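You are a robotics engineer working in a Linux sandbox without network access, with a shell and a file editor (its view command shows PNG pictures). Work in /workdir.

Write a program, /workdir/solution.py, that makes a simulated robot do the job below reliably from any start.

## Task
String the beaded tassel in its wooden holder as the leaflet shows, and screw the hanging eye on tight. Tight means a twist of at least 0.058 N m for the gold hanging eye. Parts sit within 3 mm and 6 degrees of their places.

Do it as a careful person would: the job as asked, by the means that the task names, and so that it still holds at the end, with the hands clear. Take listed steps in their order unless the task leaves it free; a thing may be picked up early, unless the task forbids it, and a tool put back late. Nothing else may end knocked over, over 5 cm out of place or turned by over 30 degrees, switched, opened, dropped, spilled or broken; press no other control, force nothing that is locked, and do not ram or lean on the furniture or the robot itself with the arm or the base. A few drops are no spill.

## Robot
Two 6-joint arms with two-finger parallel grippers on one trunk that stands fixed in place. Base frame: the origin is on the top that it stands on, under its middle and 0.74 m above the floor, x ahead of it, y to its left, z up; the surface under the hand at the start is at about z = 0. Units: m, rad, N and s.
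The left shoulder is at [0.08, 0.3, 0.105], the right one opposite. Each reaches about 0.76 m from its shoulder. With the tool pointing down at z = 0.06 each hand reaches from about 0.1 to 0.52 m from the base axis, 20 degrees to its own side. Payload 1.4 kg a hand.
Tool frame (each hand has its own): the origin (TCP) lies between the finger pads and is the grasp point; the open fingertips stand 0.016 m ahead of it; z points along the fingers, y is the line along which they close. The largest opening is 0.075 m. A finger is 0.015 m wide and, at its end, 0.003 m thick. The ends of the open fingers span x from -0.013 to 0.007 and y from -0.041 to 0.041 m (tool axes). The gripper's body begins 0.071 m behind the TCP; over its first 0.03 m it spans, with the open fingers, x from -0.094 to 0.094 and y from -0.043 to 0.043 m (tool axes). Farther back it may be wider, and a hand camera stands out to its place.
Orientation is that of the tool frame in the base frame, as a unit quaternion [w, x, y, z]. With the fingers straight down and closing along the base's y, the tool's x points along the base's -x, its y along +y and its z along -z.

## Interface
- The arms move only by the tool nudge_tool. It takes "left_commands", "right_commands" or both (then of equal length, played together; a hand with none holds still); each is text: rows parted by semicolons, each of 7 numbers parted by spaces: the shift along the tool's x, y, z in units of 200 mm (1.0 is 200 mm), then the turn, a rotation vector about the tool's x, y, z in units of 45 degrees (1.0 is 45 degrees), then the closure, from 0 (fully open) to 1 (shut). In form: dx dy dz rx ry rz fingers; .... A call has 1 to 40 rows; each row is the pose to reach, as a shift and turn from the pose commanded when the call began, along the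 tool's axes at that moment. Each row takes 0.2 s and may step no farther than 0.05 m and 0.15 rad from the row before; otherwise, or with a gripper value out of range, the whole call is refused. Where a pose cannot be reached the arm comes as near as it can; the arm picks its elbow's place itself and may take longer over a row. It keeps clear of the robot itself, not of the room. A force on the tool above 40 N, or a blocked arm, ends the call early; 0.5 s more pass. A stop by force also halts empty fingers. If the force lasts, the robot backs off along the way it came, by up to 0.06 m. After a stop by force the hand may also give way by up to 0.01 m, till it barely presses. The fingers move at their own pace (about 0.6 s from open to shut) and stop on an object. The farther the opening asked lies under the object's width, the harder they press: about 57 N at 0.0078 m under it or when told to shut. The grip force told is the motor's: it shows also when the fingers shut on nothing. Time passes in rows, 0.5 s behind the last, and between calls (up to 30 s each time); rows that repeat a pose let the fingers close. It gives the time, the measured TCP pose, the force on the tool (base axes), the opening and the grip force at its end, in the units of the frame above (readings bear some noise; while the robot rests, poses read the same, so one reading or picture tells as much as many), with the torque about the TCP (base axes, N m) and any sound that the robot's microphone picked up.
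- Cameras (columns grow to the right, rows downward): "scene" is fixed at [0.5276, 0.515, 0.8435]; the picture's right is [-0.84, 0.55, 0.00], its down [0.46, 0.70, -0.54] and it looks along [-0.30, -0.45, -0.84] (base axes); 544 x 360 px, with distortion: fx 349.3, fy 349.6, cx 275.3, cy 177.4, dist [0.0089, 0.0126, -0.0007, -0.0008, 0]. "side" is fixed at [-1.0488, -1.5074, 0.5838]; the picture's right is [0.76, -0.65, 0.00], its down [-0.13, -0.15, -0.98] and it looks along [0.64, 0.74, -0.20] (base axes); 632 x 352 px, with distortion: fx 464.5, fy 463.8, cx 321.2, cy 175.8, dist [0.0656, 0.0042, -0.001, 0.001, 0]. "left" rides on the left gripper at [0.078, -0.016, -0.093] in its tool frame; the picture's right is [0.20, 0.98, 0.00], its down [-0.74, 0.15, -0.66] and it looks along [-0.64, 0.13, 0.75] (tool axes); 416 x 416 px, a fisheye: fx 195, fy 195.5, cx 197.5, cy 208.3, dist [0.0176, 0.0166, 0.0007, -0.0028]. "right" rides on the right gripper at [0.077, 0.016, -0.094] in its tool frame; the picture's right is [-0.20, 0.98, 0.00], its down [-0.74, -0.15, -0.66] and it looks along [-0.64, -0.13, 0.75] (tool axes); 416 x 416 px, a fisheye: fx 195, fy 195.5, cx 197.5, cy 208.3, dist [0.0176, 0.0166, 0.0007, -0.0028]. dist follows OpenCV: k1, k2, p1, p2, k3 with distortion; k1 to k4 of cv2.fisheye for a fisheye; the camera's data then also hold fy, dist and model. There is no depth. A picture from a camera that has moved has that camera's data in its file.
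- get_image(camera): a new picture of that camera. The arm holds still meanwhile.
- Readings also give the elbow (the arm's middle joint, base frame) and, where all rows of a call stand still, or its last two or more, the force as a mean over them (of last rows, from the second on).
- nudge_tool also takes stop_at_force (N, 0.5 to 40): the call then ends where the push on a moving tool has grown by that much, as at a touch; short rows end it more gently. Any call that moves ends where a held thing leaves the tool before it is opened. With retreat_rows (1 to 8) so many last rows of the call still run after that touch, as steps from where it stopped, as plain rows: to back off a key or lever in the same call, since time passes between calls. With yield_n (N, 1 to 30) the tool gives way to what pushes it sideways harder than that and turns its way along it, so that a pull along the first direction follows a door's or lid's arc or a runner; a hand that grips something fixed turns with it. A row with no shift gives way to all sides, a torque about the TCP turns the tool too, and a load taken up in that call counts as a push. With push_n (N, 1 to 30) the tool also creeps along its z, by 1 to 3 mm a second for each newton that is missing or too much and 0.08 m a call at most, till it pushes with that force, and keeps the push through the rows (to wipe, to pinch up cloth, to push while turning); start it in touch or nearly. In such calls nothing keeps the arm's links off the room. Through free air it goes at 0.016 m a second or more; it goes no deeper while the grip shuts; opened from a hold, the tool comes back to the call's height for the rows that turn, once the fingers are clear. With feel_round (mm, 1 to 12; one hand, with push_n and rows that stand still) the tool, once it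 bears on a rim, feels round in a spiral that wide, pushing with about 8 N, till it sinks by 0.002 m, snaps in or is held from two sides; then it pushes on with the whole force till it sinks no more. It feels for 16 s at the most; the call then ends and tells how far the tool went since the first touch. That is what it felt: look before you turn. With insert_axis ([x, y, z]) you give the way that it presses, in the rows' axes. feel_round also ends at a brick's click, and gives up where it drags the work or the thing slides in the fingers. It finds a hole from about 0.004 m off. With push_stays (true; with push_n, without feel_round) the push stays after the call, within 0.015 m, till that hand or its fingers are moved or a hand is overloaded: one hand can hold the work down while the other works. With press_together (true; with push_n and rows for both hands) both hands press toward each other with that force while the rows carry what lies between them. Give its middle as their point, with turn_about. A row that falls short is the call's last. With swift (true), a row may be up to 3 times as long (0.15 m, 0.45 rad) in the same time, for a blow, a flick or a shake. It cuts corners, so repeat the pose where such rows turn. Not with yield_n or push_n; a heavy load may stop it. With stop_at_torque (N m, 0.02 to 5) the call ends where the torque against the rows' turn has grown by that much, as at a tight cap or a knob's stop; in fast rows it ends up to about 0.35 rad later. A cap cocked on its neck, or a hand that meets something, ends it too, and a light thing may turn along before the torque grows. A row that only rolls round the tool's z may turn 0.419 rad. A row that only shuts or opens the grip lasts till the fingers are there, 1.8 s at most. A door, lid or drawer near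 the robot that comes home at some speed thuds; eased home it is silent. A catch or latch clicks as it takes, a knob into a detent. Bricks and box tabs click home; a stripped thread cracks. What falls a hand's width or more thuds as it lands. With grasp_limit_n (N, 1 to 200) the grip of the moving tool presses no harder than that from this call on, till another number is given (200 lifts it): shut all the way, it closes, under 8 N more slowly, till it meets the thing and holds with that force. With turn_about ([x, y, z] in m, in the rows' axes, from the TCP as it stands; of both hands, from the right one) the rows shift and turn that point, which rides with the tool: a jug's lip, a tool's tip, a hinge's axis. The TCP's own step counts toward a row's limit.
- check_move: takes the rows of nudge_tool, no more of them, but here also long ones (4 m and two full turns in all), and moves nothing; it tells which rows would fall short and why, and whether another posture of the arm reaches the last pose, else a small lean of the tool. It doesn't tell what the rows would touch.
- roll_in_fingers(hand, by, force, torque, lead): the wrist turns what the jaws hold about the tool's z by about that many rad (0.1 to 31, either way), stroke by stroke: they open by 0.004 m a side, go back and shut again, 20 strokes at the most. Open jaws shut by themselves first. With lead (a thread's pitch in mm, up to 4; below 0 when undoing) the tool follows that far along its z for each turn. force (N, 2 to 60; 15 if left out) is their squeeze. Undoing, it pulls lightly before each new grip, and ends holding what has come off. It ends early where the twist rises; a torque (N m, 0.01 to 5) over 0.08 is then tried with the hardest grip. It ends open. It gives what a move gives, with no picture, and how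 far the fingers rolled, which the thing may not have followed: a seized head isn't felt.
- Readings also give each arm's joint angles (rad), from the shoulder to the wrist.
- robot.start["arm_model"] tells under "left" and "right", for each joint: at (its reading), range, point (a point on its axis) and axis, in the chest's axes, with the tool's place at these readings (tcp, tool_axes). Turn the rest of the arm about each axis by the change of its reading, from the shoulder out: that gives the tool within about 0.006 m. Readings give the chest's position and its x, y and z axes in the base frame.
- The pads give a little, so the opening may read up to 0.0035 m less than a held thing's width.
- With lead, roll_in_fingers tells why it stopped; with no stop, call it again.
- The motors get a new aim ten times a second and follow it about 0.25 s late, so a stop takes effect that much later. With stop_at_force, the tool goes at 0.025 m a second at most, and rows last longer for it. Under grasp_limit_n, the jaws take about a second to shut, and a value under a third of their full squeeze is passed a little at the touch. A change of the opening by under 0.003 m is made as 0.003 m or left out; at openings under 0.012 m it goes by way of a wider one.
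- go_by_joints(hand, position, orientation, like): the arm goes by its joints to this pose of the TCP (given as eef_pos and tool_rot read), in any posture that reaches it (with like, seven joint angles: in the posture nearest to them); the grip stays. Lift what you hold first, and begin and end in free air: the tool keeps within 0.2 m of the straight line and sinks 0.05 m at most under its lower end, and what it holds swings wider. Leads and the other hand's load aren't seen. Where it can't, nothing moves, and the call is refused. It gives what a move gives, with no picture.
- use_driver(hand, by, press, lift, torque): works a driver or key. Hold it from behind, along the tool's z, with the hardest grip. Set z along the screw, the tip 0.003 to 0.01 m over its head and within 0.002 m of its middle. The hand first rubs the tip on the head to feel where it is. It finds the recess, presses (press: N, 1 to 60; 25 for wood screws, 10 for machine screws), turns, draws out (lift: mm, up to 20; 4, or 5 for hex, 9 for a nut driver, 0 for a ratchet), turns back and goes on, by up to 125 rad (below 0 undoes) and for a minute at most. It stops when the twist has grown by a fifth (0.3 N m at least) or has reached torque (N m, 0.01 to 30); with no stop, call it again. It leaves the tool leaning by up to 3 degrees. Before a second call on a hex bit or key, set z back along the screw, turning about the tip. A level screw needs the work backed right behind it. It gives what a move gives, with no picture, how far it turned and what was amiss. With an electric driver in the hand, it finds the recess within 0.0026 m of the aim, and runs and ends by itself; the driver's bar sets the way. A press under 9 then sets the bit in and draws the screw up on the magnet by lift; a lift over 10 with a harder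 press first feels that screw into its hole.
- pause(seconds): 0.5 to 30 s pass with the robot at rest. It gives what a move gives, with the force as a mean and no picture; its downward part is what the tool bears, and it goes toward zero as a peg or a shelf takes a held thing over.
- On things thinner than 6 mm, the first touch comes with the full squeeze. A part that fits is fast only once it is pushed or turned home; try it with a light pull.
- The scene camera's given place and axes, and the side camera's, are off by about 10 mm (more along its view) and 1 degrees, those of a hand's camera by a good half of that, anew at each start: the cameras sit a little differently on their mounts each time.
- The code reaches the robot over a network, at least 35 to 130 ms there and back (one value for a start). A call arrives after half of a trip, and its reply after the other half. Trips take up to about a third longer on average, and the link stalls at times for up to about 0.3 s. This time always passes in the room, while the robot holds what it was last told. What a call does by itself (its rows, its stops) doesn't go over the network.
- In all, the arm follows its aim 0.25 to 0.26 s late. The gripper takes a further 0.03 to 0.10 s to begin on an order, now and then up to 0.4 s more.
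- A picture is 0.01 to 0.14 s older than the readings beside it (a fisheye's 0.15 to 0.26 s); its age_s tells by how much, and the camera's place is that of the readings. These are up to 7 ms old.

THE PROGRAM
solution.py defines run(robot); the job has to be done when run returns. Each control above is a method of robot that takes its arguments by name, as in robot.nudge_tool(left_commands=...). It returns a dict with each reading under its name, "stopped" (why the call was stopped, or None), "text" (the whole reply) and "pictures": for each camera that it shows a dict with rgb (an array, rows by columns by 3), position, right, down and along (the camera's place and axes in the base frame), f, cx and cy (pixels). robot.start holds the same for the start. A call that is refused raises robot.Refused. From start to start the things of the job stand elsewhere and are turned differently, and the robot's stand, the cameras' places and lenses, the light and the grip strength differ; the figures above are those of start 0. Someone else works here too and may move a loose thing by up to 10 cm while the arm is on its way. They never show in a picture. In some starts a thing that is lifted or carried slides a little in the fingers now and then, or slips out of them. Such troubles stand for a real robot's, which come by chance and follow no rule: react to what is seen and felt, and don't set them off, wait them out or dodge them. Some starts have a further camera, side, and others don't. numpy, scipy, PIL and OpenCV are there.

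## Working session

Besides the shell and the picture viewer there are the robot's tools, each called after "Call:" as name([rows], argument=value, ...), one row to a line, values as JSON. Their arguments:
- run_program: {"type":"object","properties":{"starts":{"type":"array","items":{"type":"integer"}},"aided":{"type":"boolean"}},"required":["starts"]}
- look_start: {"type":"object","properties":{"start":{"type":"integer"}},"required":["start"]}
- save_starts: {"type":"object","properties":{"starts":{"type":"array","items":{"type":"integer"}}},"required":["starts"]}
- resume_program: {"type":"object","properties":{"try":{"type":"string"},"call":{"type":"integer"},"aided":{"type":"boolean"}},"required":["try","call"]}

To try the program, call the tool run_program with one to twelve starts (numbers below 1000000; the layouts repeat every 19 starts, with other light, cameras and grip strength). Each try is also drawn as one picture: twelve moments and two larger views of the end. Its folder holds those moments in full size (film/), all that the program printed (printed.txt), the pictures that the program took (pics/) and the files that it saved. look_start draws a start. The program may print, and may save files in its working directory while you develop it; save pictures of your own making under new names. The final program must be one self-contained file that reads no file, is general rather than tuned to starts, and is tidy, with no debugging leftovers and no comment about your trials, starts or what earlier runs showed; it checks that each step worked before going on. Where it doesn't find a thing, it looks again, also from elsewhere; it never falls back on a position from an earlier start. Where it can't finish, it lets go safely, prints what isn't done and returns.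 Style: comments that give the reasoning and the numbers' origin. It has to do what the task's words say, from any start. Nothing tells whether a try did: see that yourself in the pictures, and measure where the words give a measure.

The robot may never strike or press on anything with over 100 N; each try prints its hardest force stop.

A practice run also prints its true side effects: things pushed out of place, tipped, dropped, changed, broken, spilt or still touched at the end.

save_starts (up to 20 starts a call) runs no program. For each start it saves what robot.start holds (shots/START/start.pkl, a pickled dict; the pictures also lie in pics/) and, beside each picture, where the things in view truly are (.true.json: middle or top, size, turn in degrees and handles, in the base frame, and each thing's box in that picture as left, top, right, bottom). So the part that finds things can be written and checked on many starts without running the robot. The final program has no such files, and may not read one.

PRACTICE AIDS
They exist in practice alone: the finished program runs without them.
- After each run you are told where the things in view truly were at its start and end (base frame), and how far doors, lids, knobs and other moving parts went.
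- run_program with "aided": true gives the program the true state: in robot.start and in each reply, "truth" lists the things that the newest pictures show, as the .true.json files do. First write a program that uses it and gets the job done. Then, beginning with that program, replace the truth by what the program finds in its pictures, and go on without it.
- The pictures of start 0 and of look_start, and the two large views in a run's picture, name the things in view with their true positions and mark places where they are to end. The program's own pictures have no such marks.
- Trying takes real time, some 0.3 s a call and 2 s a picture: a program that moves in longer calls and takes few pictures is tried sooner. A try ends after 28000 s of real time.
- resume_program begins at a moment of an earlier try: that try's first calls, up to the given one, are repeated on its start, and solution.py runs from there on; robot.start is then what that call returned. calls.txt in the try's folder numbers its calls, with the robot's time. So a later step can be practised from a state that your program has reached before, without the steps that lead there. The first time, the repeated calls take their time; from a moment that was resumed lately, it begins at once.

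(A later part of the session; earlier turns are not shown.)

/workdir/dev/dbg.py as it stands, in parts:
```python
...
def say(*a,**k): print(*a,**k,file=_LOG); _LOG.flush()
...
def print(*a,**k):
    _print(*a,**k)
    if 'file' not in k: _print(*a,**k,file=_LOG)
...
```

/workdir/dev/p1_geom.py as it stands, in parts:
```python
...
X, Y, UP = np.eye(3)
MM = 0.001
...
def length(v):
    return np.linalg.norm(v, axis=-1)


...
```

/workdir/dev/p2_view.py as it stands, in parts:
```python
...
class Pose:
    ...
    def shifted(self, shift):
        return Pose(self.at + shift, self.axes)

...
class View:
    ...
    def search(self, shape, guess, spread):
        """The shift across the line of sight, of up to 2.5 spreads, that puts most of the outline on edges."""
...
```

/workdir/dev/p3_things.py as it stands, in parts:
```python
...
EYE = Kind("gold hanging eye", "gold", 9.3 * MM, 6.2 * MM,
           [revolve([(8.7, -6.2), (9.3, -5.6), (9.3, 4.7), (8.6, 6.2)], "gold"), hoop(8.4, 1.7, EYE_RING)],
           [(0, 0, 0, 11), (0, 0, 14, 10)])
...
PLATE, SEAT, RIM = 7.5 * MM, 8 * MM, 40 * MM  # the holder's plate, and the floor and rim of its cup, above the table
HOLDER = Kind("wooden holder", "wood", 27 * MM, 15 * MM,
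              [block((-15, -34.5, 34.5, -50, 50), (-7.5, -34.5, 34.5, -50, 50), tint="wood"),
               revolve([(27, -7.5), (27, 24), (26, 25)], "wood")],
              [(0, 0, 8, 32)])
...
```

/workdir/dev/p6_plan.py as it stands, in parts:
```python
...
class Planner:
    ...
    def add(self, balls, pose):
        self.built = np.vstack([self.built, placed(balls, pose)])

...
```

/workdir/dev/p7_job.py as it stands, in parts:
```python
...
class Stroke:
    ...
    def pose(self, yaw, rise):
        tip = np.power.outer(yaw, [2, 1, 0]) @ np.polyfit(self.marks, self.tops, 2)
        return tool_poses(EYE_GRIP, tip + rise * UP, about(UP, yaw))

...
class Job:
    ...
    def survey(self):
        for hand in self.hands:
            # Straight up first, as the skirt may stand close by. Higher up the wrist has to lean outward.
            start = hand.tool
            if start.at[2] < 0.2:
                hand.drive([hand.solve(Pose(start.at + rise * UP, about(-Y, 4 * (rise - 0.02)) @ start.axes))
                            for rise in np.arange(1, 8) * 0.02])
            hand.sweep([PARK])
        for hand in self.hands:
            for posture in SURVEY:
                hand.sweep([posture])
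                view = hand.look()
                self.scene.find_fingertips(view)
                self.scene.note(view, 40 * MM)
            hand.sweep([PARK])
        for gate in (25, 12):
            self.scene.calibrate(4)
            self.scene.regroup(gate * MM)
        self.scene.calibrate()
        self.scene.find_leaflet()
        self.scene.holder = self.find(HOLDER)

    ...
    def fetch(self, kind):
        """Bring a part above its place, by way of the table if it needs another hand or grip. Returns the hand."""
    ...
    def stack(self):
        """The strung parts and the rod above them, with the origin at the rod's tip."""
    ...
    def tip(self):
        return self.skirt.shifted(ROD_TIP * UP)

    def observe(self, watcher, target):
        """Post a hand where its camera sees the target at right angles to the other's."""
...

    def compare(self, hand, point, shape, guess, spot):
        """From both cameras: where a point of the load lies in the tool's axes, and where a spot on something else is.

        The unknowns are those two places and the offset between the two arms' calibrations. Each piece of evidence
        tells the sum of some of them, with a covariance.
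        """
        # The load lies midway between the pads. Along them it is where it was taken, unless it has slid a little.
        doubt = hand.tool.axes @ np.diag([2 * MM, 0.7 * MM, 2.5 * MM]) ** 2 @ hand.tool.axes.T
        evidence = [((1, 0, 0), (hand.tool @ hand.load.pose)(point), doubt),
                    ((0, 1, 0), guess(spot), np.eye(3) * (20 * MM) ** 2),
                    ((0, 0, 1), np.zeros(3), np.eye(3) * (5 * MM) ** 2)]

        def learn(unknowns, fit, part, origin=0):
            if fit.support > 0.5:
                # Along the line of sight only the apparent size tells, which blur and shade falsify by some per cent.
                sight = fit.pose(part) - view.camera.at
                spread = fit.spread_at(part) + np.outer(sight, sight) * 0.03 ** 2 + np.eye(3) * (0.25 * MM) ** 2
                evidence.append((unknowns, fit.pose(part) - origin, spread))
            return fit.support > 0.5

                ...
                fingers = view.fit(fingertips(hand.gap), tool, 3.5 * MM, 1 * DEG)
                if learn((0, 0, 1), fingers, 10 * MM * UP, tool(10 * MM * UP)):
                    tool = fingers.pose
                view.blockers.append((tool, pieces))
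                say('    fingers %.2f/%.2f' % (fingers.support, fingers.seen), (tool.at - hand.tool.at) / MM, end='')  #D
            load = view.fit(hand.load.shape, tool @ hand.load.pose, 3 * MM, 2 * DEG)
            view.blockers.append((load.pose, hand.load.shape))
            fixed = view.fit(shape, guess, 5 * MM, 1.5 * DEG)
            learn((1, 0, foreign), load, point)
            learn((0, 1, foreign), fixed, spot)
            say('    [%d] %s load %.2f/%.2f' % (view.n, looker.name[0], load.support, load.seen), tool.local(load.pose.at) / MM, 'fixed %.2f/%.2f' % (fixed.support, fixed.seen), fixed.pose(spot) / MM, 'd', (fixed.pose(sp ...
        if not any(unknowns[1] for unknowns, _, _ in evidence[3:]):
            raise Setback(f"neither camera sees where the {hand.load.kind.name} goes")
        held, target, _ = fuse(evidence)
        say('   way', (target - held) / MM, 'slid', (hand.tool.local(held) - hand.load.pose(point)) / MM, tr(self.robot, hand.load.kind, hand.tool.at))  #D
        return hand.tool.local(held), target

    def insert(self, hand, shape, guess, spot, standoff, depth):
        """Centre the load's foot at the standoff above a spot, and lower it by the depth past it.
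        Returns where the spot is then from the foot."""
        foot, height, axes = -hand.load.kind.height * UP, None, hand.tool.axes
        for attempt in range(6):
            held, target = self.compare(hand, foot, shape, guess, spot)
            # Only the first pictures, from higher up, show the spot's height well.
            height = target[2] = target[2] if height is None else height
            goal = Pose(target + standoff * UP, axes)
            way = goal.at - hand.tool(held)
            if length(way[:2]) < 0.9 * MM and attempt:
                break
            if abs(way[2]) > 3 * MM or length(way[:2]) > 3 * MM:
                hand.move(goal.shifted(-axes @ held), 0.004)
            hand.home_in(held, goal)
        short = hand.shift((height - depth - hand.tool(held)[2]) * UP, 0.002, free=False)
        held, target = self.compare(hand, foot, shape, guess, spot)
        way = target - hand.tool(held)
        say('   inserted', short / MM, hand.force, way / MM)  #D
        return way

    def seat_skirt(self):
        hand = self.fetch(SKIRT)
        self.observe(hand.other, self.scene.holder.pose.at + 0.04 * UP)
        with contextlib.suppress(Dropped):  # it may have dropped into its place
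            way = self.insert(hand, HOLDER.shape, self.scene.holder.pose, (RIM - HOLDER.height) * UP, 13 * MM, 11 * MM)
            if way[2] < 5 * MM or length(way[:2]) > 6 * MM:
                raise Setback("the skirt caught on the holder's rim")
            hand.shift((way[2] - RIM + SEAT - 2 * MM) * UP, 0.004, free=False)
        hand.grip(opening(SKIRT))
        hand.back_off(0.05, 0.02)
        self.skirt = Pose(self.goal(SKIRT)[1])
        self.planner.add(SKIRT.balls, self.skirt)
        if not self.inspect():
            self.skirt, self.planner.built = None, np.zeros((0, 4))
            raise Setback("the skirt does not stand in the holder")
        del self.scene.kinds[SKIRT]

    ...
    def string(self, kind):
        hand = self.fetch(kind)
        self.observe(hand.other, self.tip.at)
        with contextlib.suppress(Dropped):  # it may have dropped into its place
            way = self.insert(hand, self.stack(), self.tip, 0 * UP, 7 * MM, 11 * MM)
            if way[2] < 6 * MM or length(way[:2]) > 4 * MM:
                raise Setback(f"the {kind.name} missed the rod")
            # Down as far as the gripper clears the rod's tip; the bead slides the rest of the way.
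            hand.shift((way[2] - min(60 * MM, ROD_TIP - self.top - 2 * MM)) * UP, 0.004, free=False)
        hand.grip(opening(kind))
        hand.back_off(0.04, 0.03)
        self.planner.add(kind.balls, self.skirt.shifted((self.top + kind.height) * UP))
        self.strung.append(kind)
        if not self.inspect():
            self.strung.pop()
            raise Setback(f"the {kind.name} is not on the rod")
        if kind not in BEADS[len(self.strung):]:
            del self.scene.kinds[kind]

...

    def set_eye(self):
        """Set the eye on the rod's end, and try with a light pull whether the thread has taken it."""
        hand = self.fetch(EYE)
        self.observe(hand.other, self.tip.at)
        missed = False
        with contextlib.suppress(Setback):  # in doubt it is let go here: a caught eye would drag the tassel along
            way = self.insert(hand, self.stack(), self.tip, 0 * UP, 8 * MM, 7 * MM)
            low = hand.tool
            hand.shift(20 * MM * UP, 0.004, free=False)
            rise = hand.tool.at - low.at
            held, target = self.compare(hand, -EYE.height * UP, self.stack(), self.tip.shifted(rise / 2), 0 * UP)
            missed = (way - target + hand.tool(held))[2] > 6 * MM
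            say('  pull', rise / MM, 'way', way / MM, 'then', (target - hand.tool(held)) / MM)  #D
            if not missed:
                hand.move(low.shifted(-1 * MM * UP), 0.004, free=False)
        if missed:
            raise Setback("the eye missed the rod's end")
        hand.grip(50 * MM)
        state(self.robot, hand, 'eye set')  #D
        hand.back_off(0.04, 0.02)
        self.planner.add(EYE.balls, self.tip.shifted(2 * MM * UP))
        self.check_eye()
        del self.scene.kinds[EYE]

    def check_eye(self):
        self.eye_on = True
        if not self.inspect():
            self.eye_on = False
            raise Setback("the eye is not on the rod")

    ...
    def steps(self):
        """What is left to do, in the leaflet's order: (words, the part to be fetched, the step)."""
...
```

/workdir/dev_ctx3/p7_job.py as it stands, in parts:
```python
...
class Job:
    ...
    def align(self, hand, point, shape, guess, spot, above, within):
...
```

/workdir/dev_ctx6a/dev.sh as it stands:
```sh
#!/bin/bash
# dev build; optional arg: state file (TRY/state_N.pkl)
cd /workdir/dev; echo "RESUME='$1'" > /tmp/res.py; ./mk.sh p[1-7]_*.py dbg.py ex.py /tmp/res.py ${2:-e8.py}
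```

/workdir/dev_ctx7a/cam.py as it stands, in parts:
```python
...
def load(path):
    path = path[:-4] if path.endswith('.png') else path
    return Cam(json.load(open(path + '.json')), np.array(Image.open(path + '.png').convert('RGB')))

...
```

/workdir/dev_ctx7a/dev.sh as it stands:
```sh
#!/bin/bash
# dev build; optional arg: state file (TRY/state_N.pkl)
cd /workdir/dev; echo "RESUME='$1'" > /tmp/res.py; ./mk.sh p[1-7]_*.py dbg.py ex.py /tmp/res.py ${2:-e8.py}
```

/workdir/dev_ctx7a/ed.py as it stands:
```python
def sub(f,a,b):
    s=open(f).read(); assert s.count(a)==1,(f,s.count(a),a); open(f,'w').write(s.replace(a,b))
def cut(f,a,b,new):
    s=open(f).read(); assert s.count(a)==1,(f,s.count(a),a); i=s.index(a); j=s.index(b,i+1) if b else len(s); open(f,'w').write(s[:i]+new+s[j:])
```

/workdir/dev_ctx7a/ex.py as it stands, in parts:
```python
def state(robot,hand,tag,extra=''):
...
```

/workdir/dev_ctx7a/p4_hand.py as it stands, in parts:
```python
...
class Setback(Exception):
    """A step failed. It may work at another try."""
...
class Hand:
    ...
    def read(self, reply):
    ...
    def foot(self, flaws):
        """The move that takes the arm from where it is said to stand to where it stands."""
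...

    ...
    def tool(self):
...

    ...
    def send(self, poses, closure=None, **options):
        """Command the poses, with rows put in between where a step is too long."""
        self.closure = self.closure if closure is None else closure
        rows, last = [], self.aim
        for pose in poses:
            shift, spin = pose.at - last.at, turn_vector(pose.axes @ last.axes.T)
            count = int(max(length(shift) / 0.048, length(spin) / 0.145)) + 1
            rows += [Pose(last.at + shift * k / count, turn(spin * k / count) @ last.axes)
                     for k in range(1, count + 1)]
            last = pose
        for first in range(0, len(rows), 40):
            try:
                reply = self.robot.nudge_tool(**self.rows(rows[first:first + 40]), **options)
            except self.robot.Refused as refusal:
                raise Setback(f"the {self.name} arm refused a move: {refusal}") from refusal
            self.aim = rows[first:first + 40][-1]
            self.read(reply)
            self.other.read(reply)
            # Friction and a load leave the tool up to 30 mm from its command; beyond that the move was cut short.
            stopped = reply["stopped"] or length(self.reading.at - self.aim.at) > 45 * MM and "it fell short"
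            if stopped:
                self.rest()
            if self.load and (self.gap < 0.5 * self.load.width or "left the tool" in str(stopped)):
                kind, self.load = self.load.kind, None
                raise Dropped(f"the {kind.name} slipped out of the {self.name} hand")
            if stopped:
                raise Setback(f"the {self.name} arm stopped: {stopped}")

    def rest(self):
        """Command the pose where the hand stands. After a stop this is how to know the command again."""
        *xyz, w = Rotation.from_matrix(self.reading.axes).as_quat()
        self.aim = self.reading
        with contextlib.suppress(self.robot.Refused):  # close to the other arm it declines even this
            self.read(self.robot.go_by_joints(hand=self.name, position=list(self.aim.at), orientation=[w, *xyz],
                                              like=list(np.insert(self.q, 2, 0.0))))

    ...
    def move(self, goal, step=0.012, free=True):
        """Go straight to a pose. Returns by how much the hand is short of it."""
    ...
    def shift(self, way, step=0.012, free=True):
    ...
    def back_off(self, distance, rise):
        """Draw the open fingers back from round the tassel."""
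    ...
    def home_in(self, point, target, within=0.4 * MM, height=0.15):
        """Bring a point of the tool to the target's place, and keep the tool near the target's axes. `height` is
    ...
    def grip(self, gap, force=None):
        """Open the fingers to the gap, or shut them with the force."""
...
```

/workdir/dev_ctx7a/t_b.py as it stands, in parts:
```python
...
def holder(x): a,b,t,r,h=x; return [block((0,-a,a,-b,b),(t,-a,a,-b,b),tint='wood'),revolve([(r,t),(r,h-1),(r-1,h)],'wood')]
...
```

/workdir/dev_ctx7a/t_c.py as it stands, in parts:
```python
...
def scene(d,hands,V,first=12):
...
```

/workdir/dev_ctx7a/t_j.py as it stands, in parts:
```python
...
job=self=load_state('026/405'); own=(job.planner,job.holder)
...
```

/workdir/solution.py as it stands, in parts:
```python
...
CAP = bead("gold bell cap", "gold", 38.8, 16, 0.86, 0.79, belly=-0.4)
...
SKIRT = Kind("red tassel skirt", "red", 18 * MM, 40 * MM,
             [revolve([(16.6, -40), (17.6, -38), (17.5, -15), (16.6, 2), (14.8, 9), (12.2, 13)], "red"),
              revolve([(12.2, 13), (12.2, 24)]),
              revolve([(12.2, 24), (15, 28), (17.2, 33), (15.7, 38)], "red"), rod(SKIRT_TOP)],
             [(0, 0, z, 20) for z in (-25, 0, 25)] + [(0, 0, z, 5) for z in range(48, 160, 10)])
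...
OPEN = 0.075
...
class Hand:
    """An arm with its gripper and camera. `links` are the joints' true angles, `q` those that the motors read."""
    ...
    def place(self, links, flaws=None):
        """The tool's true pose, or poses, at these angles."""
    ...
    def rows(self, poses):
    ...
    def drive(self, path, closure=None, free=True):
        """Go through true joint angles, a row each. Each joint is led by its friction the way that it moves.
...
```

```bash
cd /workdir/dev; cat > /tmp/e.py <<'E'
from ed import *
sub('p4_hand.py','''            if stopped:
                self.rest()
''','''            if stopped or any("out of reach" in key for key in reply):
                self.rest()
                self.other.rest()
''')
sub('p4_hand.py','''        """Command the pose where the hand stands. After a stop this is how to know the command again."""
''','''        """Command the pose where the hand stands. Rows count from the last command, and a stop or a row out of reach
        changes that for both hands, so this is how to know it again."""
''')
f='p7_job.py'
cut(f,'    def insert(self, hand','    def seat_skirt(','''    def align(self, hand, shape, guess, spot, standoff):
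        """Centre the load's foot at the standoff above a spot. Returns how high above the spot it is then."""
        height, axes = None, hand.tool.axes
        for attempt in range(6):
            held, target = self.compare(hand, shape, guess, spot)
            # Only the first pictures, from higher up, show the spot's height well.
            height = target[2] = target[2] if height is None else height
            goal = Pose(target + standoff * UP, axes)
            way = goal.at - hand.tool(held)
            if attempt and length(way[:2]) < (0.9 * MM if attempt < 4 else 1.5 * MM):
                return standoff - way[2]
            if abs(way[2]) > 3 * MM or length(way[:2]) > 3 * MM:
                hand.move(goal.shifted(-axes @ held), 0.004)
            hand.home_in(held, goal)
        raise Setback(f"the {hand.load.kind.name} does not come to rest over its place")

    def lower(self, hand, distance, shape, guess, spot):
        """Lower the load gently. Returns where the spot is then from its foot."""
        short = hand.shift(-distance * UP, 0.002, free=False)  #D
        # hand.shift(-distance * UP, 0.002, free=False)  #F
        held, target = self.compare(hand, shape, guess, spot)
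        say('   inserted', short / MM, hand.force, (target - hand.tool(held)) / MM)  #D
        return target - hand.tool(held)

''')
sub(f,'''        short = hand.shift(-distance * UP, 0.002, free=False)  #D
        # hand.shift(-distance * UP, 0.002, free=False)  #F
''','''        hand.shift(-distance * UP, 0.002, free=False)
''')
sub(f,"say('   inserted', short / MM, hand.force,","say('   inserted', hand.force,")
sub(f,'''    def compare(self, hand, point, shape, guess, spot):
        """From both cameras: where a point of the load lies in the tool's axes, and where a spot on something else is.
''','''    def compare(self, hand, shape, guess, spot):
        """From both cameras: where the load's foot lies in the tool's axes, and where a spot on something else is.
''')
sub(f,'''        # The load lies midway between the pads. Along''','''        foot = -hand.load.kind.height * UP
        # The load lies midway between the pads. Along''')
s=open(f).read()
s=s.replace('(hand.tool @ hand.load.pose)(point), doubt','(hand.tool @ hand.load.pose)(foot), doubt').replace('learn((1, 0, foreign), load, point)','learn((1, 0, foreign), load, foot)').replace('load.pose(point)','load.pose(foot)')
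open(f,'w').write(s)
sub(f,'''            way = self.insert(hand, HOLDER.shape, self.scene.holder.pose, (RIM - HOLDER.height) * UP, 13 * MM, 11 * MM)
''','''            rim = HOLDER.shape, self.scene.holder.pose, (RIM - HOLDER.height) * UP
            way = self.lower(hand, self.align(hand, *rim, 13 * MM) + 11 * MM, *rim)
''')
sub(f,'''            way = self.insert(hand, self.stack(), self.tip, 0 * UP, 7 * MM, 11 * MM)
''','''            tip = self.stack(), self.tip, 0 * UP
            way = self.lower(hand, self.align(hand, *tip, 7 * MM) + 11 * MM, *tip)
''')
cut(f,'    def set_eye(self):','    def check_eye(','''    def set_eye(self):
        hand = self.fetch(EYE)
        self.observe(hand.other, self.tip.at)
        with contextlib.suppress(Dropped):  # it may have dropped into its place
            if not self.catch_thread(hand, self.align(hand, self.stack(), self.tip, 0 * UP, 8 * MM)):
                raise Setback("the eye missed the rod's end")
        hand.grip(50 * MM)
        state(self.robot, hand, 'eye set')  #D
        hand.back_off(0.04, 0.02)
        self.planner.add(EYE.balls, self.tip.shifted(2 * MM * UP))
        self.check_eye()
        del self.scene.kinds[EYE]

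    def catch_thread(self, hand, height):
        """Set the eye down on the rod's end, and try whether the thread has taken it: then the tassel comes along
        when the eye is lifted. In doubt it counts as caught, or it might drag the tassel out of the holder."""
        with contextlib.suppress(Setback):
            way = self.lower(hand, height + 7 * MM, self.stack(), self.tip, 0 * UP)
            low = hand.tool
            hand.shift(20 * MM * UP, 0.004, free=False)
            held, target = self.compare(hand, self.stack(), self.tip.shifted((hand.tool.at - low.at) / 2), 0 * UP)
            say('  pull', (hand.tool.at - low.at) / MM, 'way', way / MM, 'then', (target - hand.tool(held)) / MM)  #D
            if (way - target + hand.tool(held))[2] > 6 * MM:
                return False
            hand.move(low.shifted(-1 * MM * UP), 0.004, free=False)
        return True

''')
sub(f,'''        for hand in self.hands:
            with contextlib.suppress(Setback):
                if hand.load:
                    way =''','''        for hand in self.hands:
            hand.rest()
            with contextlib.suppress(Setback):
                if hand.load:
                    way =''')
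E
PYTHONPATH=.:$PYTHONPATH python3 /tmp/e.py; grep -n "point" p7_job.py | cut -c1-160
grep -h "   way" ../runs/04[12]_*/log.txt | wc -l
python3 - <<'E'
import glob,re,collections
c=collections.Counter()
for f in glob.glob('/workdir/runs/04[12]_*/log.txt'):
    n=0
    for l in open(f):
        if l.startswith('   way'): n+=1
        if l.startswith('   inserted'): c[n-1]+=1; n=0
        if l.startswith('  watcher'): n=0
print(sorted(c.items()))
E
```

```text
255:                    onward[1] = max(onward[1], 10)  # its top has to point away from the camera
659:        checkpoint(self)  #D
713:            checkpoint(self) if not setbacks[left] else 0  #D
845
[(2, 110), (3, 61), (4, 20), (5, 11), (6, 12)]
```

```bash
cd /workdir/dev; python3 - <<'E'
import glob,re,collections,numpy as np
for f in sorted(glob.glob('/workdir/runs/04[012]_*/log.txt')):
    W=[];name=''
    for l in open(f):
        if ' cost ' in l: name=l.split(' cost')[0]
        if l.startswith('   way'): W.append(round(float(np.hypot(*[float(x) for x in re.search(r'\[(.*?)\]',l).group(1).split()[:2]])),1))
        if l.startswith('   inserted'):
            if len(W)>5: print(f.split('/')[-2],name,W)
            W=[]
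        if l.startswith('  watcher'): W=[]
E
```

```text
040_start1 gold spacer ring left [1.7, 1.3, 1.4, 1.2, 0.8, 1.1]
040_start3 white bead right [1.8, 2.1, 1.8, 1.7, 0.3, 0.7]
040_start4 gold hanging eye left [2.6, 1.0, 3.0, 1.8, 0.1, 3.5]
040_start6 white bead left [2.7, 2.0, 2.3, 2.1, 1.1, 1.7, 0.4]
040_start6 gold hanging eye left [6.3, 1.8, 5.0, 1.1, 3.6, 3.7, 3.6]
041_start10 white bead left [3.6, 1.3, 2.6, 2.3, 0.3, 2.5]
041_start10 gold hanging eye right [3.8, 2.3, 0.9, 0.9, 0.6, 0.3]
041_start11 black bead left [2.8, 1.0, 2.5, 1.2, 0.4, 0.5]
041_start12 white bead right [4.0, 1.1, 0.9, 2.0, 0.9, 1.1, 0.6]
041_start13 red tassel skirt left [4.8, 1.7, 1.1, 1.2, 0.9, 0.4, 0.9]
041_start13 gold bell cap left [6.6, 1.3, 0.9, 2.4, 1.0, 0.8, 0.5]
041_start13 gold spacer ring left [1.7, 1.2, 1.9, 1.8, 1.0, 0.5, 0.9]
041_start16 gold spacer ring right [1.2, 1.0, 1.5, 1.2, 0.8, 0.8]
041_start16 white bead right [2.8, 2.0, 1.0, 1.2, 0.1, 0.4]
041_start7 red tassel skirt right [5.3, 1.4, 1.9, 1.0, 1.3, 0.9, 1.2]
041_start7 white bead right [6.0, 2.1, 4.3, 2.1, 3.7, 2.0, 3.4]
041_start7 white bead right [4.9, 1.7, 1.9, 1.8, 2.7, 3.0, 3.1]
041_start7 white bead right [4.1, 1.2, 3.2, 1.6, 2.7, 2.2, 6.9]
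041_start7 white bead right [5.5, 2.7, 1.7, 1.3, 1.4, 3.7, 1.3]
041_start8 gold hanging eye left [1.2, 1.5, 2.0, 1.4, 0.5, 1.5]
041_start9 red cord mould right [2.6, 1.0, 1.3, 1.0, 0.3, 0.6]
042_start25 gold bell cap left [1.0, 2.4, 6.4, 5.2, 0.2, 0.6]
042_start25 green bead right [4.8, 2.6, 2.5, 7.4, 3.4, 3.1, 0.6]
042_start26 gold bell cap right [2.0, 1.4, 2.4, 2.4, 1.0, 0.7, 0.6]
042_start26 red cord mould left [1.7, 1.9, 1.2, 1.1, 0.3, 0.7]
042_start26 white bead right [1.8, 1.0, 0.9, 1.1, 1.1, 0.3, 0.5]
042_start9 red tassel skirt left [3.2, 2.5, 0.9, 3.3, 0.6, 0.3]
042_start9 gold bell cap right [3.7, 1.6, 2.9, 2.7, 0.8, 0.9]
```

```bash
cd /workdir/dev; sed -i 's/        for attempt in range(6):\n            held/XX/' p7_job.py; python3 - <<'E'
s=open('/workdir/dev/p7_job.py').read()
s=s.replace('''        for attempt in range(6):
            held, target''','''        for attempt in range(8):
            held, target''')
open('/workdir/dev/p7_job.py','w').write(s)
E
cat > e10.py <<'E'
# practice only: lets parts fall on purpose during the carry, to exercise the recovery
def hook(job):
    rng=np.random.default_rng(int(abs(job.robot.start['left_eef_pos'][0])*1e4)+int(abs(job.robot.start['right_eef_pos'][1])*1e4)*7+1)
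    done=set(); drive=Hand.drive; rows=Hand.rows; Hand.slip=None; job.tight=True
    def d(self,path,closure=None,free=True):
        key=len(job.steps())
        if self.load and len(path)>=9 and free and key not in done:
            done.add(key)
            if rng.random()<(0.25 if self.load.kind is SKIRT else 0.8 if self.load.kind in(EYE,CAP) else 0.5):
                f=rng.uniform(0.15,0.95); self.slip=min(int(f*len(path)),len(path)-3,36)
                say('TESTDROP',self.load.kind.name,'f %.2f'%f,self.place(np.array(path[self.slip])).at/MM)
                kind=self.load.kind
                try: drive(self,path,closure,free)
                finally:
                    self.slip=None; job.robot.pause(seconds=1.5); job.robot.get_image(camera='scene')
                    say('TESTLAND',[(t['centre'],t['tilt']) for t in job.robot.truth if t['name']==kind.name],'holder',job.scene.holder.pose.at[:2]/MM)
                return
        drive(self,path,closure,free)
    def r(self,poses):
        out=rows(self,poses)
        if self.slip is not None:
            k=self.name+'_commands'; R=out[k].split('; ')
            for i in range(self.slip,self.slip+2): R[i]=' '.join(R[i].split()[:6]+['%.3f'%max(0,1-(self.load.width+14*MM)/OPEN)])
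            out[k]='; '.join(R); self.slip=None
        return out
    Hand.drive=d; Hand.rows=r
E
./dev.sh "" e10.py; python3 -m py_compile ../solution.py && echo ok
```

```text
ok
```

Call:
run_program(starts=[0,1,2,3,4,5,6,7,8,9], aided=true)

```text
start 0: the program ran to its end; ended at 1075 s after 930 calls; force stops 0; side effects: none; picture: runs/045_start0/film.png
truly, at the start (base frame, m): red tassel skirt middle [0.459, 0.392, 0.099], turned 91.0 degrees; gold bell cap middle [0.211, -0.203, 0.008], turned -31.0 degrees; red cord mould middle [0.362, -0.237, 0.012], turned 18.0 degrees; gold spacer ring middle [0.289, -0.17, 0.005], turned 154.0 degrees; green bead middle [0.315, -0.117, 0.011], turned 65.0 degrees; gold spacer ring middle [0.381, 0.145, 0.005], turned -40.0 degrees; white bead middle [0.269, 0.218, 0.009], turned -179.0 degrees; black bead middle [0.388, 0.2, 0.008], turned 169.0 degrees; gold hanging eye middle [0.21, 0.034, 0.009], turned 117.0 degrees; beaded tassel leaflet middle [0.624, 0.159, 0.133], turned -92.0 degrees
truly, at the end (base frame, m): red tassel skirt middle [0.317, 0.051, 0.107], turned 41.0 degrees; gold bell cap middle [0.316, 0.051, 0.094], turned -16.0 degrees; red cord mould middle [0.316, 0.051, 0.114], turned 55.0 degrees; gold spacer ring middle [0.316, 0.051, 0.13], turned 171.0 degrees; green bead middle [0.317, 0.052, 0.145], turned -62.0 degrees; gold spacer ring middle [0.317, 0.052, 0.16], turned -63.0 degrees; white bead middle [0.317, 0.051, 0.174], turned 136.0 degrees; black bead middle [0.317, 0.051, 0.19], turned 28.0 degrees; gold hanging eye middle [0.317, 0.051, 0.218], turned -107.0 degrees; beaded tassel leaflet middle [0.624, 0.159, 0.133], turned -92.0 degrees
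Setback: the gold bell cap slipped out of the left hand
   [261] heard: thud
Setback: the green bead is not on the rod
   [436] heard: thud
Setback: the white bead slipped out of the left hand
Setback: the white bead missed the rod
Setback: the white bead missed the rod
   [681] heard: thud, thud, thud
Setback: the black bead slipped out of the left hand
   [806] heard: thud
Setback: the gold hanging eye slipped out of the right hand
The tassel is strung and its eye is tight.

start 1: the program ran to its end; ended at 1233 s after 1010 calls; force stops 0; side effects: none; picture: runs/045_start1/film.png
truly, at the start (base frame, m): red tassel skirt middle [0.204, 0.149, 0.099], turned 77.0 degrees; gold bell cap middle [0.464, 0.253, 0.008], turned -82.0 degrees; red cord mould middle [0.218, -0.098, 0.012], turned 6.0 degrees; gold spacer ring middle [0.31, 0.288, 0.005], turned 31.0 degrees; green bead middle [0.396, 0.053, 0.011], turned -106.0 degrees; gold spacer ring middle [0.351, 0.47, 0.005], turned -4.0 degrees; white bead middle [0.305, -0.039, 0.009], turned -142.0 degrees; black bead middle [0.361, 0.337, 0.008], turned 24.0 degrees; gold hanging eye middle [0.369, -0.096, 0.009], turned 115.0 degrees; beaded tassel leaflet middle [0.621, 0.148, 0.133], turned -85.0 degrees
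truly, at the end (base frame, m): red tassel skirt middle [0.318, 0.15, 0.107], turned 90.0 degrees; gold bell cap middle [0.318, 0.15, 0.094], turned -99.0 degrees; red cord mould middle [0.318, 0.15, 0.114], turned 66.0 degrees; gold spacer ring middle [0.318, 0.149, 0.13], turned -7.0 degrees; green bead middle [0.318, 0.149, 0.145], turned -104.0 degrees; gold spacer ring middle [0.318, 0.149, 0.16], turned -51.0 degrees; white bead middle [0.318, 0.15, 0.174], turned -145.0 degrees; black bead middle [0.318, 0.15, 0.19], turned -69.0 degrees; gold hanging eye middle [0.318, 0.15, 0.218], turned 3.0 degrees; beaded tassel leaflet middle [0.621, 0.148, 0.133], turned -85.0 degrees
   [87] STOP stopped in row 8 (left hand): the held thing left the tool; the commanded pose is now the measured one
Setback: the gold bell cap slipped out of the left hand
   [166] heard: thud
Setback: the red cord mould is not on the rod
Setback: the red cord mould missed the rod
Setback: the red cord mould missed the rod
   [480] heard: thud
Setback: the white bead is not on the rod
Setback: the white bead missed the rod
Setback: the white bead missed the rod
   [770] heard: thud
Setback: the eye is not on the rod
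The tassel is strung and its eye is tight.

start 2: the program ran to its end; ended at 7185 s after 5841 calls; force stops 0; side effects: none; picture: runs/045_start2/film.png
truly, at the start (base frame, m): red tassel skirt middle [0.184, -0.166, 0.099], turned -102.0 degrees; gold bell cap middle [0.36, 0.017, 0.008], turned -75.0 degrees; red cord mould middle [0.355, -0.077, 0.012], turned -47.0 degrees; gold spacer ring middle [0.167, -0.007, 0.005], turned -70.0 degrees; green bead middle [0.196, 0.201, 0.011], turned 154.0 degrees; gold spacer ring middle [0.335, 0.122, 0.005], turned 23.0 degrees; white bead middle [0.342, -0.143, 0.009], turned 173.0 degrees; black bead middle [0.419, 0.229, 0.008], turned 168.0 degrees; gold hanging eye middle [0.165, -0.075, 0.009], turned 6.0 degrees; beaded tassel leaflet middle [0.528, -0.027, 0.133], turned -93.0 degrees
truly, at the end (base frame, m): 
   [110] heard: thud
Setback: the red cord mould missed the rod
   [265] heard: thud
Setback: the green bead is not on the rod
Setback: the gold spacer ring slipped out of the right hand
   [489] heard: thud
Setback: the black bead slipped out of the left hand
Setback: the eye is not on the rod
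Setback: the gold hanging eye could not be taken
Setback: the gold hanging eye could not be taken
Setback: the gold hanging eye could not be taken
Setback: the gold hanging eye could not be taken
Setback: the gold hanging eye could not be taken
Setback: there is no way to the gold hanging eye
Setback: there is no way to the gold hanging eye
Setback: there is no way to the gold hanging eye
Setback: there is no way to the gold hanging eye
Not done: setting the eye on

start 3: the program ran to its end; ended at 706 s after 583 calls; force stops 0; side effects: none; picture: runs/045_start3/film.png
truly, at the start (base frame, m): red tassel skirt middle [0.234, 0.039, 0.099], turned -72.0 degrees; gold bell cap middle [0.318, 0.077, 0.008], turned -23.0 degrees; red cord mould middle [0.467, 0.021, 0.012], turned 167.0 degrees; gold spacer ring middle [0.363, -0.305, 0.005], turned 135.0 degrees; green bead middle [0.291, -0.216, 0.011], turned 116.0 degrees; gold spacer ring middle [0.141, 0.104, 0.005], turned -139.0 degrees; white bead middle [0.248, -0.113, 0.009], turned 59.0 degrees; black bead middle [0.176, 0.16, 0.008], turned 9.0 degrees; gold hanging eye middle [0.403, -0.189, 0.009], turned -119.0 degrees; beaded tassel leaflet middle [0.648, -0.071, 0.133], turned -91.0 degrees
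truly, at the end (base frame, m): red tassel skirt middle [0.317, -0.051, 0.107], turned -92.0 degrees; gold bell cap middle [0.317, -0.051, 0.094], turned -24.0 degrees; red cord mould middle [0.317, -0.051, 0.114], turned 159.0 degrees; gold spacer ring middle [0.318, -0.051, 0.16], turned 175.0 degrees; green bead middle [0.318, -0.052, 0.145], turned 143.0 degrees; gold spacer ring middle [0.317, -0.051, 0.13], turned -176.0 degrees; white bead middle [0.317, -0.051, 0.174], turned 63.0 degrees; black bead middle [0.317, -0.051, 0.19], turned 56.0 degrees; gold hanging eye middle [0.317, -0.051, 0.218], turned -61.0 degrees
Setback: the gold spacer ring slipped out of the right hand
   [409] heard: thud
Setback: the black bead is not on the rod
   [517] heard: thud
Setback: the gold hanging eye slipped out of the right hand
The tassel is strung and its eye is tight.

start 4: the program ran to its end; ended at 687 s after 579 calls; force stops 1, the hardest at 47 N; side effects: none; picture: runs/045_start4/film.png
truly, at the start (base frame, m): red tassel skirt middle [0.437, -0.162, 0.099], turned 138.0 degrees; gold bell cap middle [0.254, 0.146, 0.008], turned 66.0 degrees; red cord mould middle [0.15, -0.049, 0.012], turned 171.0 degrees; gold spacer ring middle [0.393, -0.301, 0.005], turned -31.0 degrees; green bead middle [0.313, 0.254, 0.011], turned 133.0 degrees; gold spacer ring middle [0.333, 0.17, 0.005], turned 31.0 degrees; white bead middle [0.366, -0.24, 0.009], turned -1.0 degrees; black bead middle [0.178, 0.258, 0.008], turned -153.0 degrees; gold hanging eye middle [0.398, -0.094, 0.009], turned -76.0 degrees; beaded tassel leaflet middle [0.646, -0.051, 0.133], turned -90.0 degrees
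truly, at the end (base frame, m): 
   [113] heard: thud, thud
Setback: the red cord mould missed the rod
Setback: the red cord mould missed the rod
Setback: the red cord mould missed the rod
Setback: the red cord mould missed the rod
Setback: the red cord mould missed the rod
Setback: the red cord mould missed the rod
Setback: the red cord mould missed the rod
Setback: the red cord mould missed the rod
Setback: the red cord mould missed the rod
Setback: the red cord mould missed the rod
the left arm stopped: it fell short
the left arm stopped: it fell short
the left arm stopped: it fell short
   [566] STOP stopped in row 20 (left hand): the force on the tool passed its limit at 47 N (the readings are from after the stop); the commanded pose is now the measured one
the left arm stopped: stopped in row 20 (left hand): the force on the tool passed its limit at 47 N (the readings are from after the stop); the commanded pose is now the measured one
   [571] STOP stopped in row 18 (left hand): the held thing left the tool; the commanded pose is now the measured one
Not done: stringing the red cord mould; stringing the gold spacer ring; stringing the green bead; stringing the gold spacer ring; stringing the white bead; stringing the black bead; setting the eye on

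start 5: the program ran to its end; ended at 551 s after 497 calls; force stops 2, the hardest at 47 N; side effects: none; picture: runs/045_start5/film.png
truly, at the start (base frame, m): red tassel skirt middle [0.399, 0.217, 0.099], turned 129.0 degrees; gold bell cap middle [0.371, -0.137, 0.008], turned -166.0 degrees; red cord mould middle [0.093, -0.154, 0.012], turned -34.0 degrees; gold spacer ring middle [0.238, -0.272, 0.005], turned -168.0 degrees; green bead middle [0.249, -0.06, 0.011], turned 8.0 degrees; gold spacer ring middle [0.232, 0.112, 0.005], turned -47.0 degrees; white bead middle [0.24, -0.134, 0.009], turned -167.0 degrees; black bead middle [0.503, 0.339, 0.008], turned 63.0 degrees; gold hanging eye middle [0.414, 0.003, 0.009], turned 170.0 degrees; beaded tassel leaflet middle [0.603, 0.041, 0.133], turned -102.0 degrees
truly, at the end (base frame, m): 
   [84] heard: thud
Setback: the red cord mould missed the rod
Setback: the red cord mould missed the rod
Setback: the red cord mould missed the rod
Setback: the red cord mould missed the rod
Setback: the red cord mould missed the rod
Setback: the red cord mould missed the rod
Setback: the red cord mould missed the rod
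Setback: the red cord mould missed the rod
Setback: the red cord mould missed the rod
Setback: the red cord mould missed the rod
   [484] STOP stopped in row 9 (left hand): the force on the tool passed its limit at 47 N (the readings are from after the stop); the commanded pose is now the measured one
the left arm stopped: stopped in row 9 (left hand): the force on the tool passed its limit at 47 N (the readings are from after the stop); the commanded pose is now the measured one
   [489] STOP stopped in row 16 (left hand): the force on the tool passed its limit at 41 N (the readings are from after the stop); the commanded pose is now the measured one
Not done: stringing the red cord mould; stringing the gold spacer ring; stringing the green bead; stringing the gold spacer ring; stringing the white bead; stringing the black bead; setting the eye on

start 6: the program ran to its end; ended at 1418 s after 814 calls; force stops 0; side effects: none; picture: runs/045_start6/film.png
truly, at the start (base frame, m): red tassel skirt middle [0.368, -0.008, 0.099], turned 8.0 degrees; gold bell cap middle [0.088, 0.069, 0.008], turned -179.0 degrees; red cord mould middle [0.326, -0.122, 0.012], turned 7.0 degrees; gold spacer ring middle [0.247, 0.178, 0.005], turned -180.0 degrees; green bead middle [0.401, 0.125, 0.011], turned 27.0 degrees; gold spacer ring middle [0.432, 0.438, 0.005], turned 158.0 degrees; white bead middle [0.484, -0.02, 0.009], turned 43.0 degrees; black bead middle [0.263, 0.073, 0.008], turned -79.0 degrees; gold hanging eye middle [0.178, -0.162, 0.009], turned 66.0 degrees; beaded tassel leaflet middle [0.582, 0.284, 0.133], turned -88.0 degrees
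truly, at the end (base frame, m): 
   [87] heard: thud
Setback: the gold bell cap slipped out of the left hand
Setback: the gold bell cap could not be taken
Setback: the gold bell cap could not be taken
Setback: the gold bell cap could not be taken
Setback: the gold bell cap could not be taken
Setback: the gold bell cap could not be taken
Setback: the gold bell cap could not be taken
Setback: the gold bell cap could not be taken
Setback: the gold bell cap could not be taken
Setback: the gold bell cap could not be taken
Not done: stringing the gold bell cap; stringing the red cord mould; stringing the gold spacer ring; stringing the green bead; stringing the gold spacer ring; stringing the white bead; stringing the black bead; setting the eye on

start 7: the program ran to its end; ended at 1234 s after 1026 calls; force stops 0; side effects: none; picture: runs/045_start7/film.png
truly, at the start (base frame, m): red tassel skirt middle [0.23, -0.105, 0.099], turned -152.0 degrees; gold bell cap middle [0.315, -0.356, 0.008], turned -17.0 degrees; red cord mould middle [0.177, -0.232, 0.012], turned 102.0 degrees; gold spacer ring middle [0.08, -0.005, 0.005], turned 126.0 degrees; green bead middle [0.276, 0.205, 0.011], turned 73.0 degrees; gold spacer ring middle [0.155, -0.02, 0.005], turned -76.0 degrees; white bead middle [0.429, -0.096, 0.009], turned -9.0 degrees; black bead middle [0.482, 0.258, 0.008], turned 174.0 degrees; gold hanging eye middle [0.27, -0.217, 0.009], turned 93.0 degrees; beaded tassel leaflet middle [0.598, -0.037, 0.133], turned -91.0 degrees
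truly, at the end (base frame, m): red tassel skirt middle [0.266, -0.001, 0.107], turned -148.0 degrees; gold bell cap middle [0.266, 0.0, 0.094], turned 51.0 degrees; red cord mould middle [0.266, 0.0, 0.114], turned 107.0 degrees; gold spacer ring middle [0.266, 0.0, 0.13], turned -134.0 degrees; green bead middle [0.266, 0.0, 0.145], turned -42.0 degrees; gold spacer ring middle [0.266, 0.0, 0.16], turned 135.0 degrees; white bead middle [0.266, -0.001, 0.174], turned 129.0 degrees; black bead middle [0.266, -0.001, 0.19], turned 129.0 degrees; gold hanging eye middle [0.266, 0.0, 0.218], turned 75.0 degrees
   [123] heard: thud
Setback: the red cord mould is not on the rod
   [215] heard: thud
Setback: the gold spacer ring is not on the rod
   [306] heard: thud
Setback: the green bead is not on the rod
   [423] heard: thud
Setback: the gold spacer ring is not on the rod
   [543] heard: thud
Setback: the white bead is not on the rod
Setback: the black bead slipped out of the left hand
Setback: the gold hanging eye slipped out of the right hand
The tassel is strung and its eye is tight.

start 8: the program ran to its end; ended at 765 s after 694 calls; force stops 0; side effects: none; picture: runs/045_start8/film.png
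truly, at the start (base frame, m): red tassel skirt middle [0.299, 0.393, 0.099], turned 120.0 degrees; gold bell cap middle [0.238, 0.279, 0.008], turned -16.0 degrees; red cord mould middle [0.303, 0.29, 0.012], turned -121.0 degrees; gold spacer ring middle [0.237, 0.036, 0.005], turned 97.0 degrees; green bead middle [0.393, 0.342, 0.011], turned 144.0 degrees; gold spacer ring middle [0.282, 0.454, 0.005], turned 69.0 degrees; white bead middle [0.107, 0.18, 0.009], turned -49.0 degrees; black bead middle [0.393, 0.063, 0.008], turned -9.0 degrees; gold hanging eye middle [0.321, 0.012, 0.009], turned -57.0 degrees; beaded tassel leaflet middle [0.579, 0.09, 0.133], turned -95.0 degrees
truly, at the end (base frame, m): red tassel skirt middle [0.316, 0.149, 0.107], turned 69.0 degrees; gold bell cap middle [0.316, 0.149, 0.094], turned -50.0 degrees; red cord mould middle [0.316, 0.149, 0.114], turned -149.0 degrees; gold spacer ring middle [0.316, 0.149, 0.13], turned 126.0 degrees; green bead middle [0.316, 0.149, 0.145], turned 104.0 degrees; gold spacer ring middle [0.316, 0.149, 0.16], turned 46.0 degrees; white bead middle [0.316, 0.15, 0.174], turned -120.0 degrees; black bead middle [0.316, 0.149, 0.19], turned 82.0 degrees; gold hanging eye middle [0.316, 0.149, 0.218], turned 47.0 degrees; beaded tassel leaflet middle [0.579, 0.09, 0.133], turned -95.0 degrees
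Setback: the gold bell cap slipped out of the left hand
   [219] heard: thud
Setback: the gold spacer ring slipped out of the left hand
   [532] heard: thud
Setback: the black bead slipped out of the left hand
The tassel is strung and its eye is tight.

start 9: the program ran to its end; ended at 1169 s after 977 calls; force stops 0; side effects: none; picture: runs/045_start9/film.png
truly, at the start (base frame, m): red tassel skirt middle [0.336, 0.253, 0.099], turned 128.0 degrees; gold bell cap middle [0.423, -0.055, 0.008], turned -23.0 degrees; red cord mould middle [0.121, -0.052, 0.012], turned 97.0 degrees; gold spacer ring middle [0.335, -0.007, 0.005], turned -27.0 degrees; green bead middle [0.348, -0.176, 0.011], turned 125.0 degrees; gold spacer ring middle [0.279, 0.138, 0.005], turned -160.0 degrees; white bead middle [0.342, -0.238, 0.009], turned 113.0 degrees; black bead middle [0.207, 0.02, 0.008], turned 28.0 degrees; gold hanging eye middle [0.291, -0.244, 0.009], turned -55.0 degrees; beaded tassel leaflet middle [0.58, -0.117, 0.133], turned -85.0 degrees
truly, at the end (base frame, m): red tassel skirt middle [0.267, -0.101, 0.107], turned 67.0 degrees; gold bell cap middle [0.266, -0.101, 0.094], turned -14.0 degrees; red cord mould middle [0.266, -0.101, 0.114], turned -21.0 degrees; gold spacer ring middle [0.266, -0.101, 0.16], turned -39.0 degrees; green bead middle [0.267, -0.101, 0.145], turned -76.0 degrees; gold spacer ring middle [0.266, -0.101, 0.13], turned 174.0 degrees; white bead middle [0.267, -0.101, 0.174], turned -179.0 degrees; black bead middle [0.267, -0.101, 0.19], turned 4.0 degrees; gold hanging eye middle [0.267, -0.101, 0.218], turned -33.0 degrees; beaded tassel leaflet middle [0.58, -0.117, 0.133], turned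 -85.0 degrees
   [94] heard: thud
Setback: the gold bell cap slipped out of the left hand
   [194] heard: thud
Setback: the red cord mould slipped out of the right hand
   [325] heard: thud
Setback: the green bead is not on the rod
   [482] heard: thud
Setback: the white bead is not on the rod
Setback: the white bead missed the rod
Setback: the white bead missed the rod
   [734] heard: thud
Setback: the black bead is not on the rod
Setback: the gold hanging eye slipped out of the right hand
The tassel is strung and its eye is tight.
```

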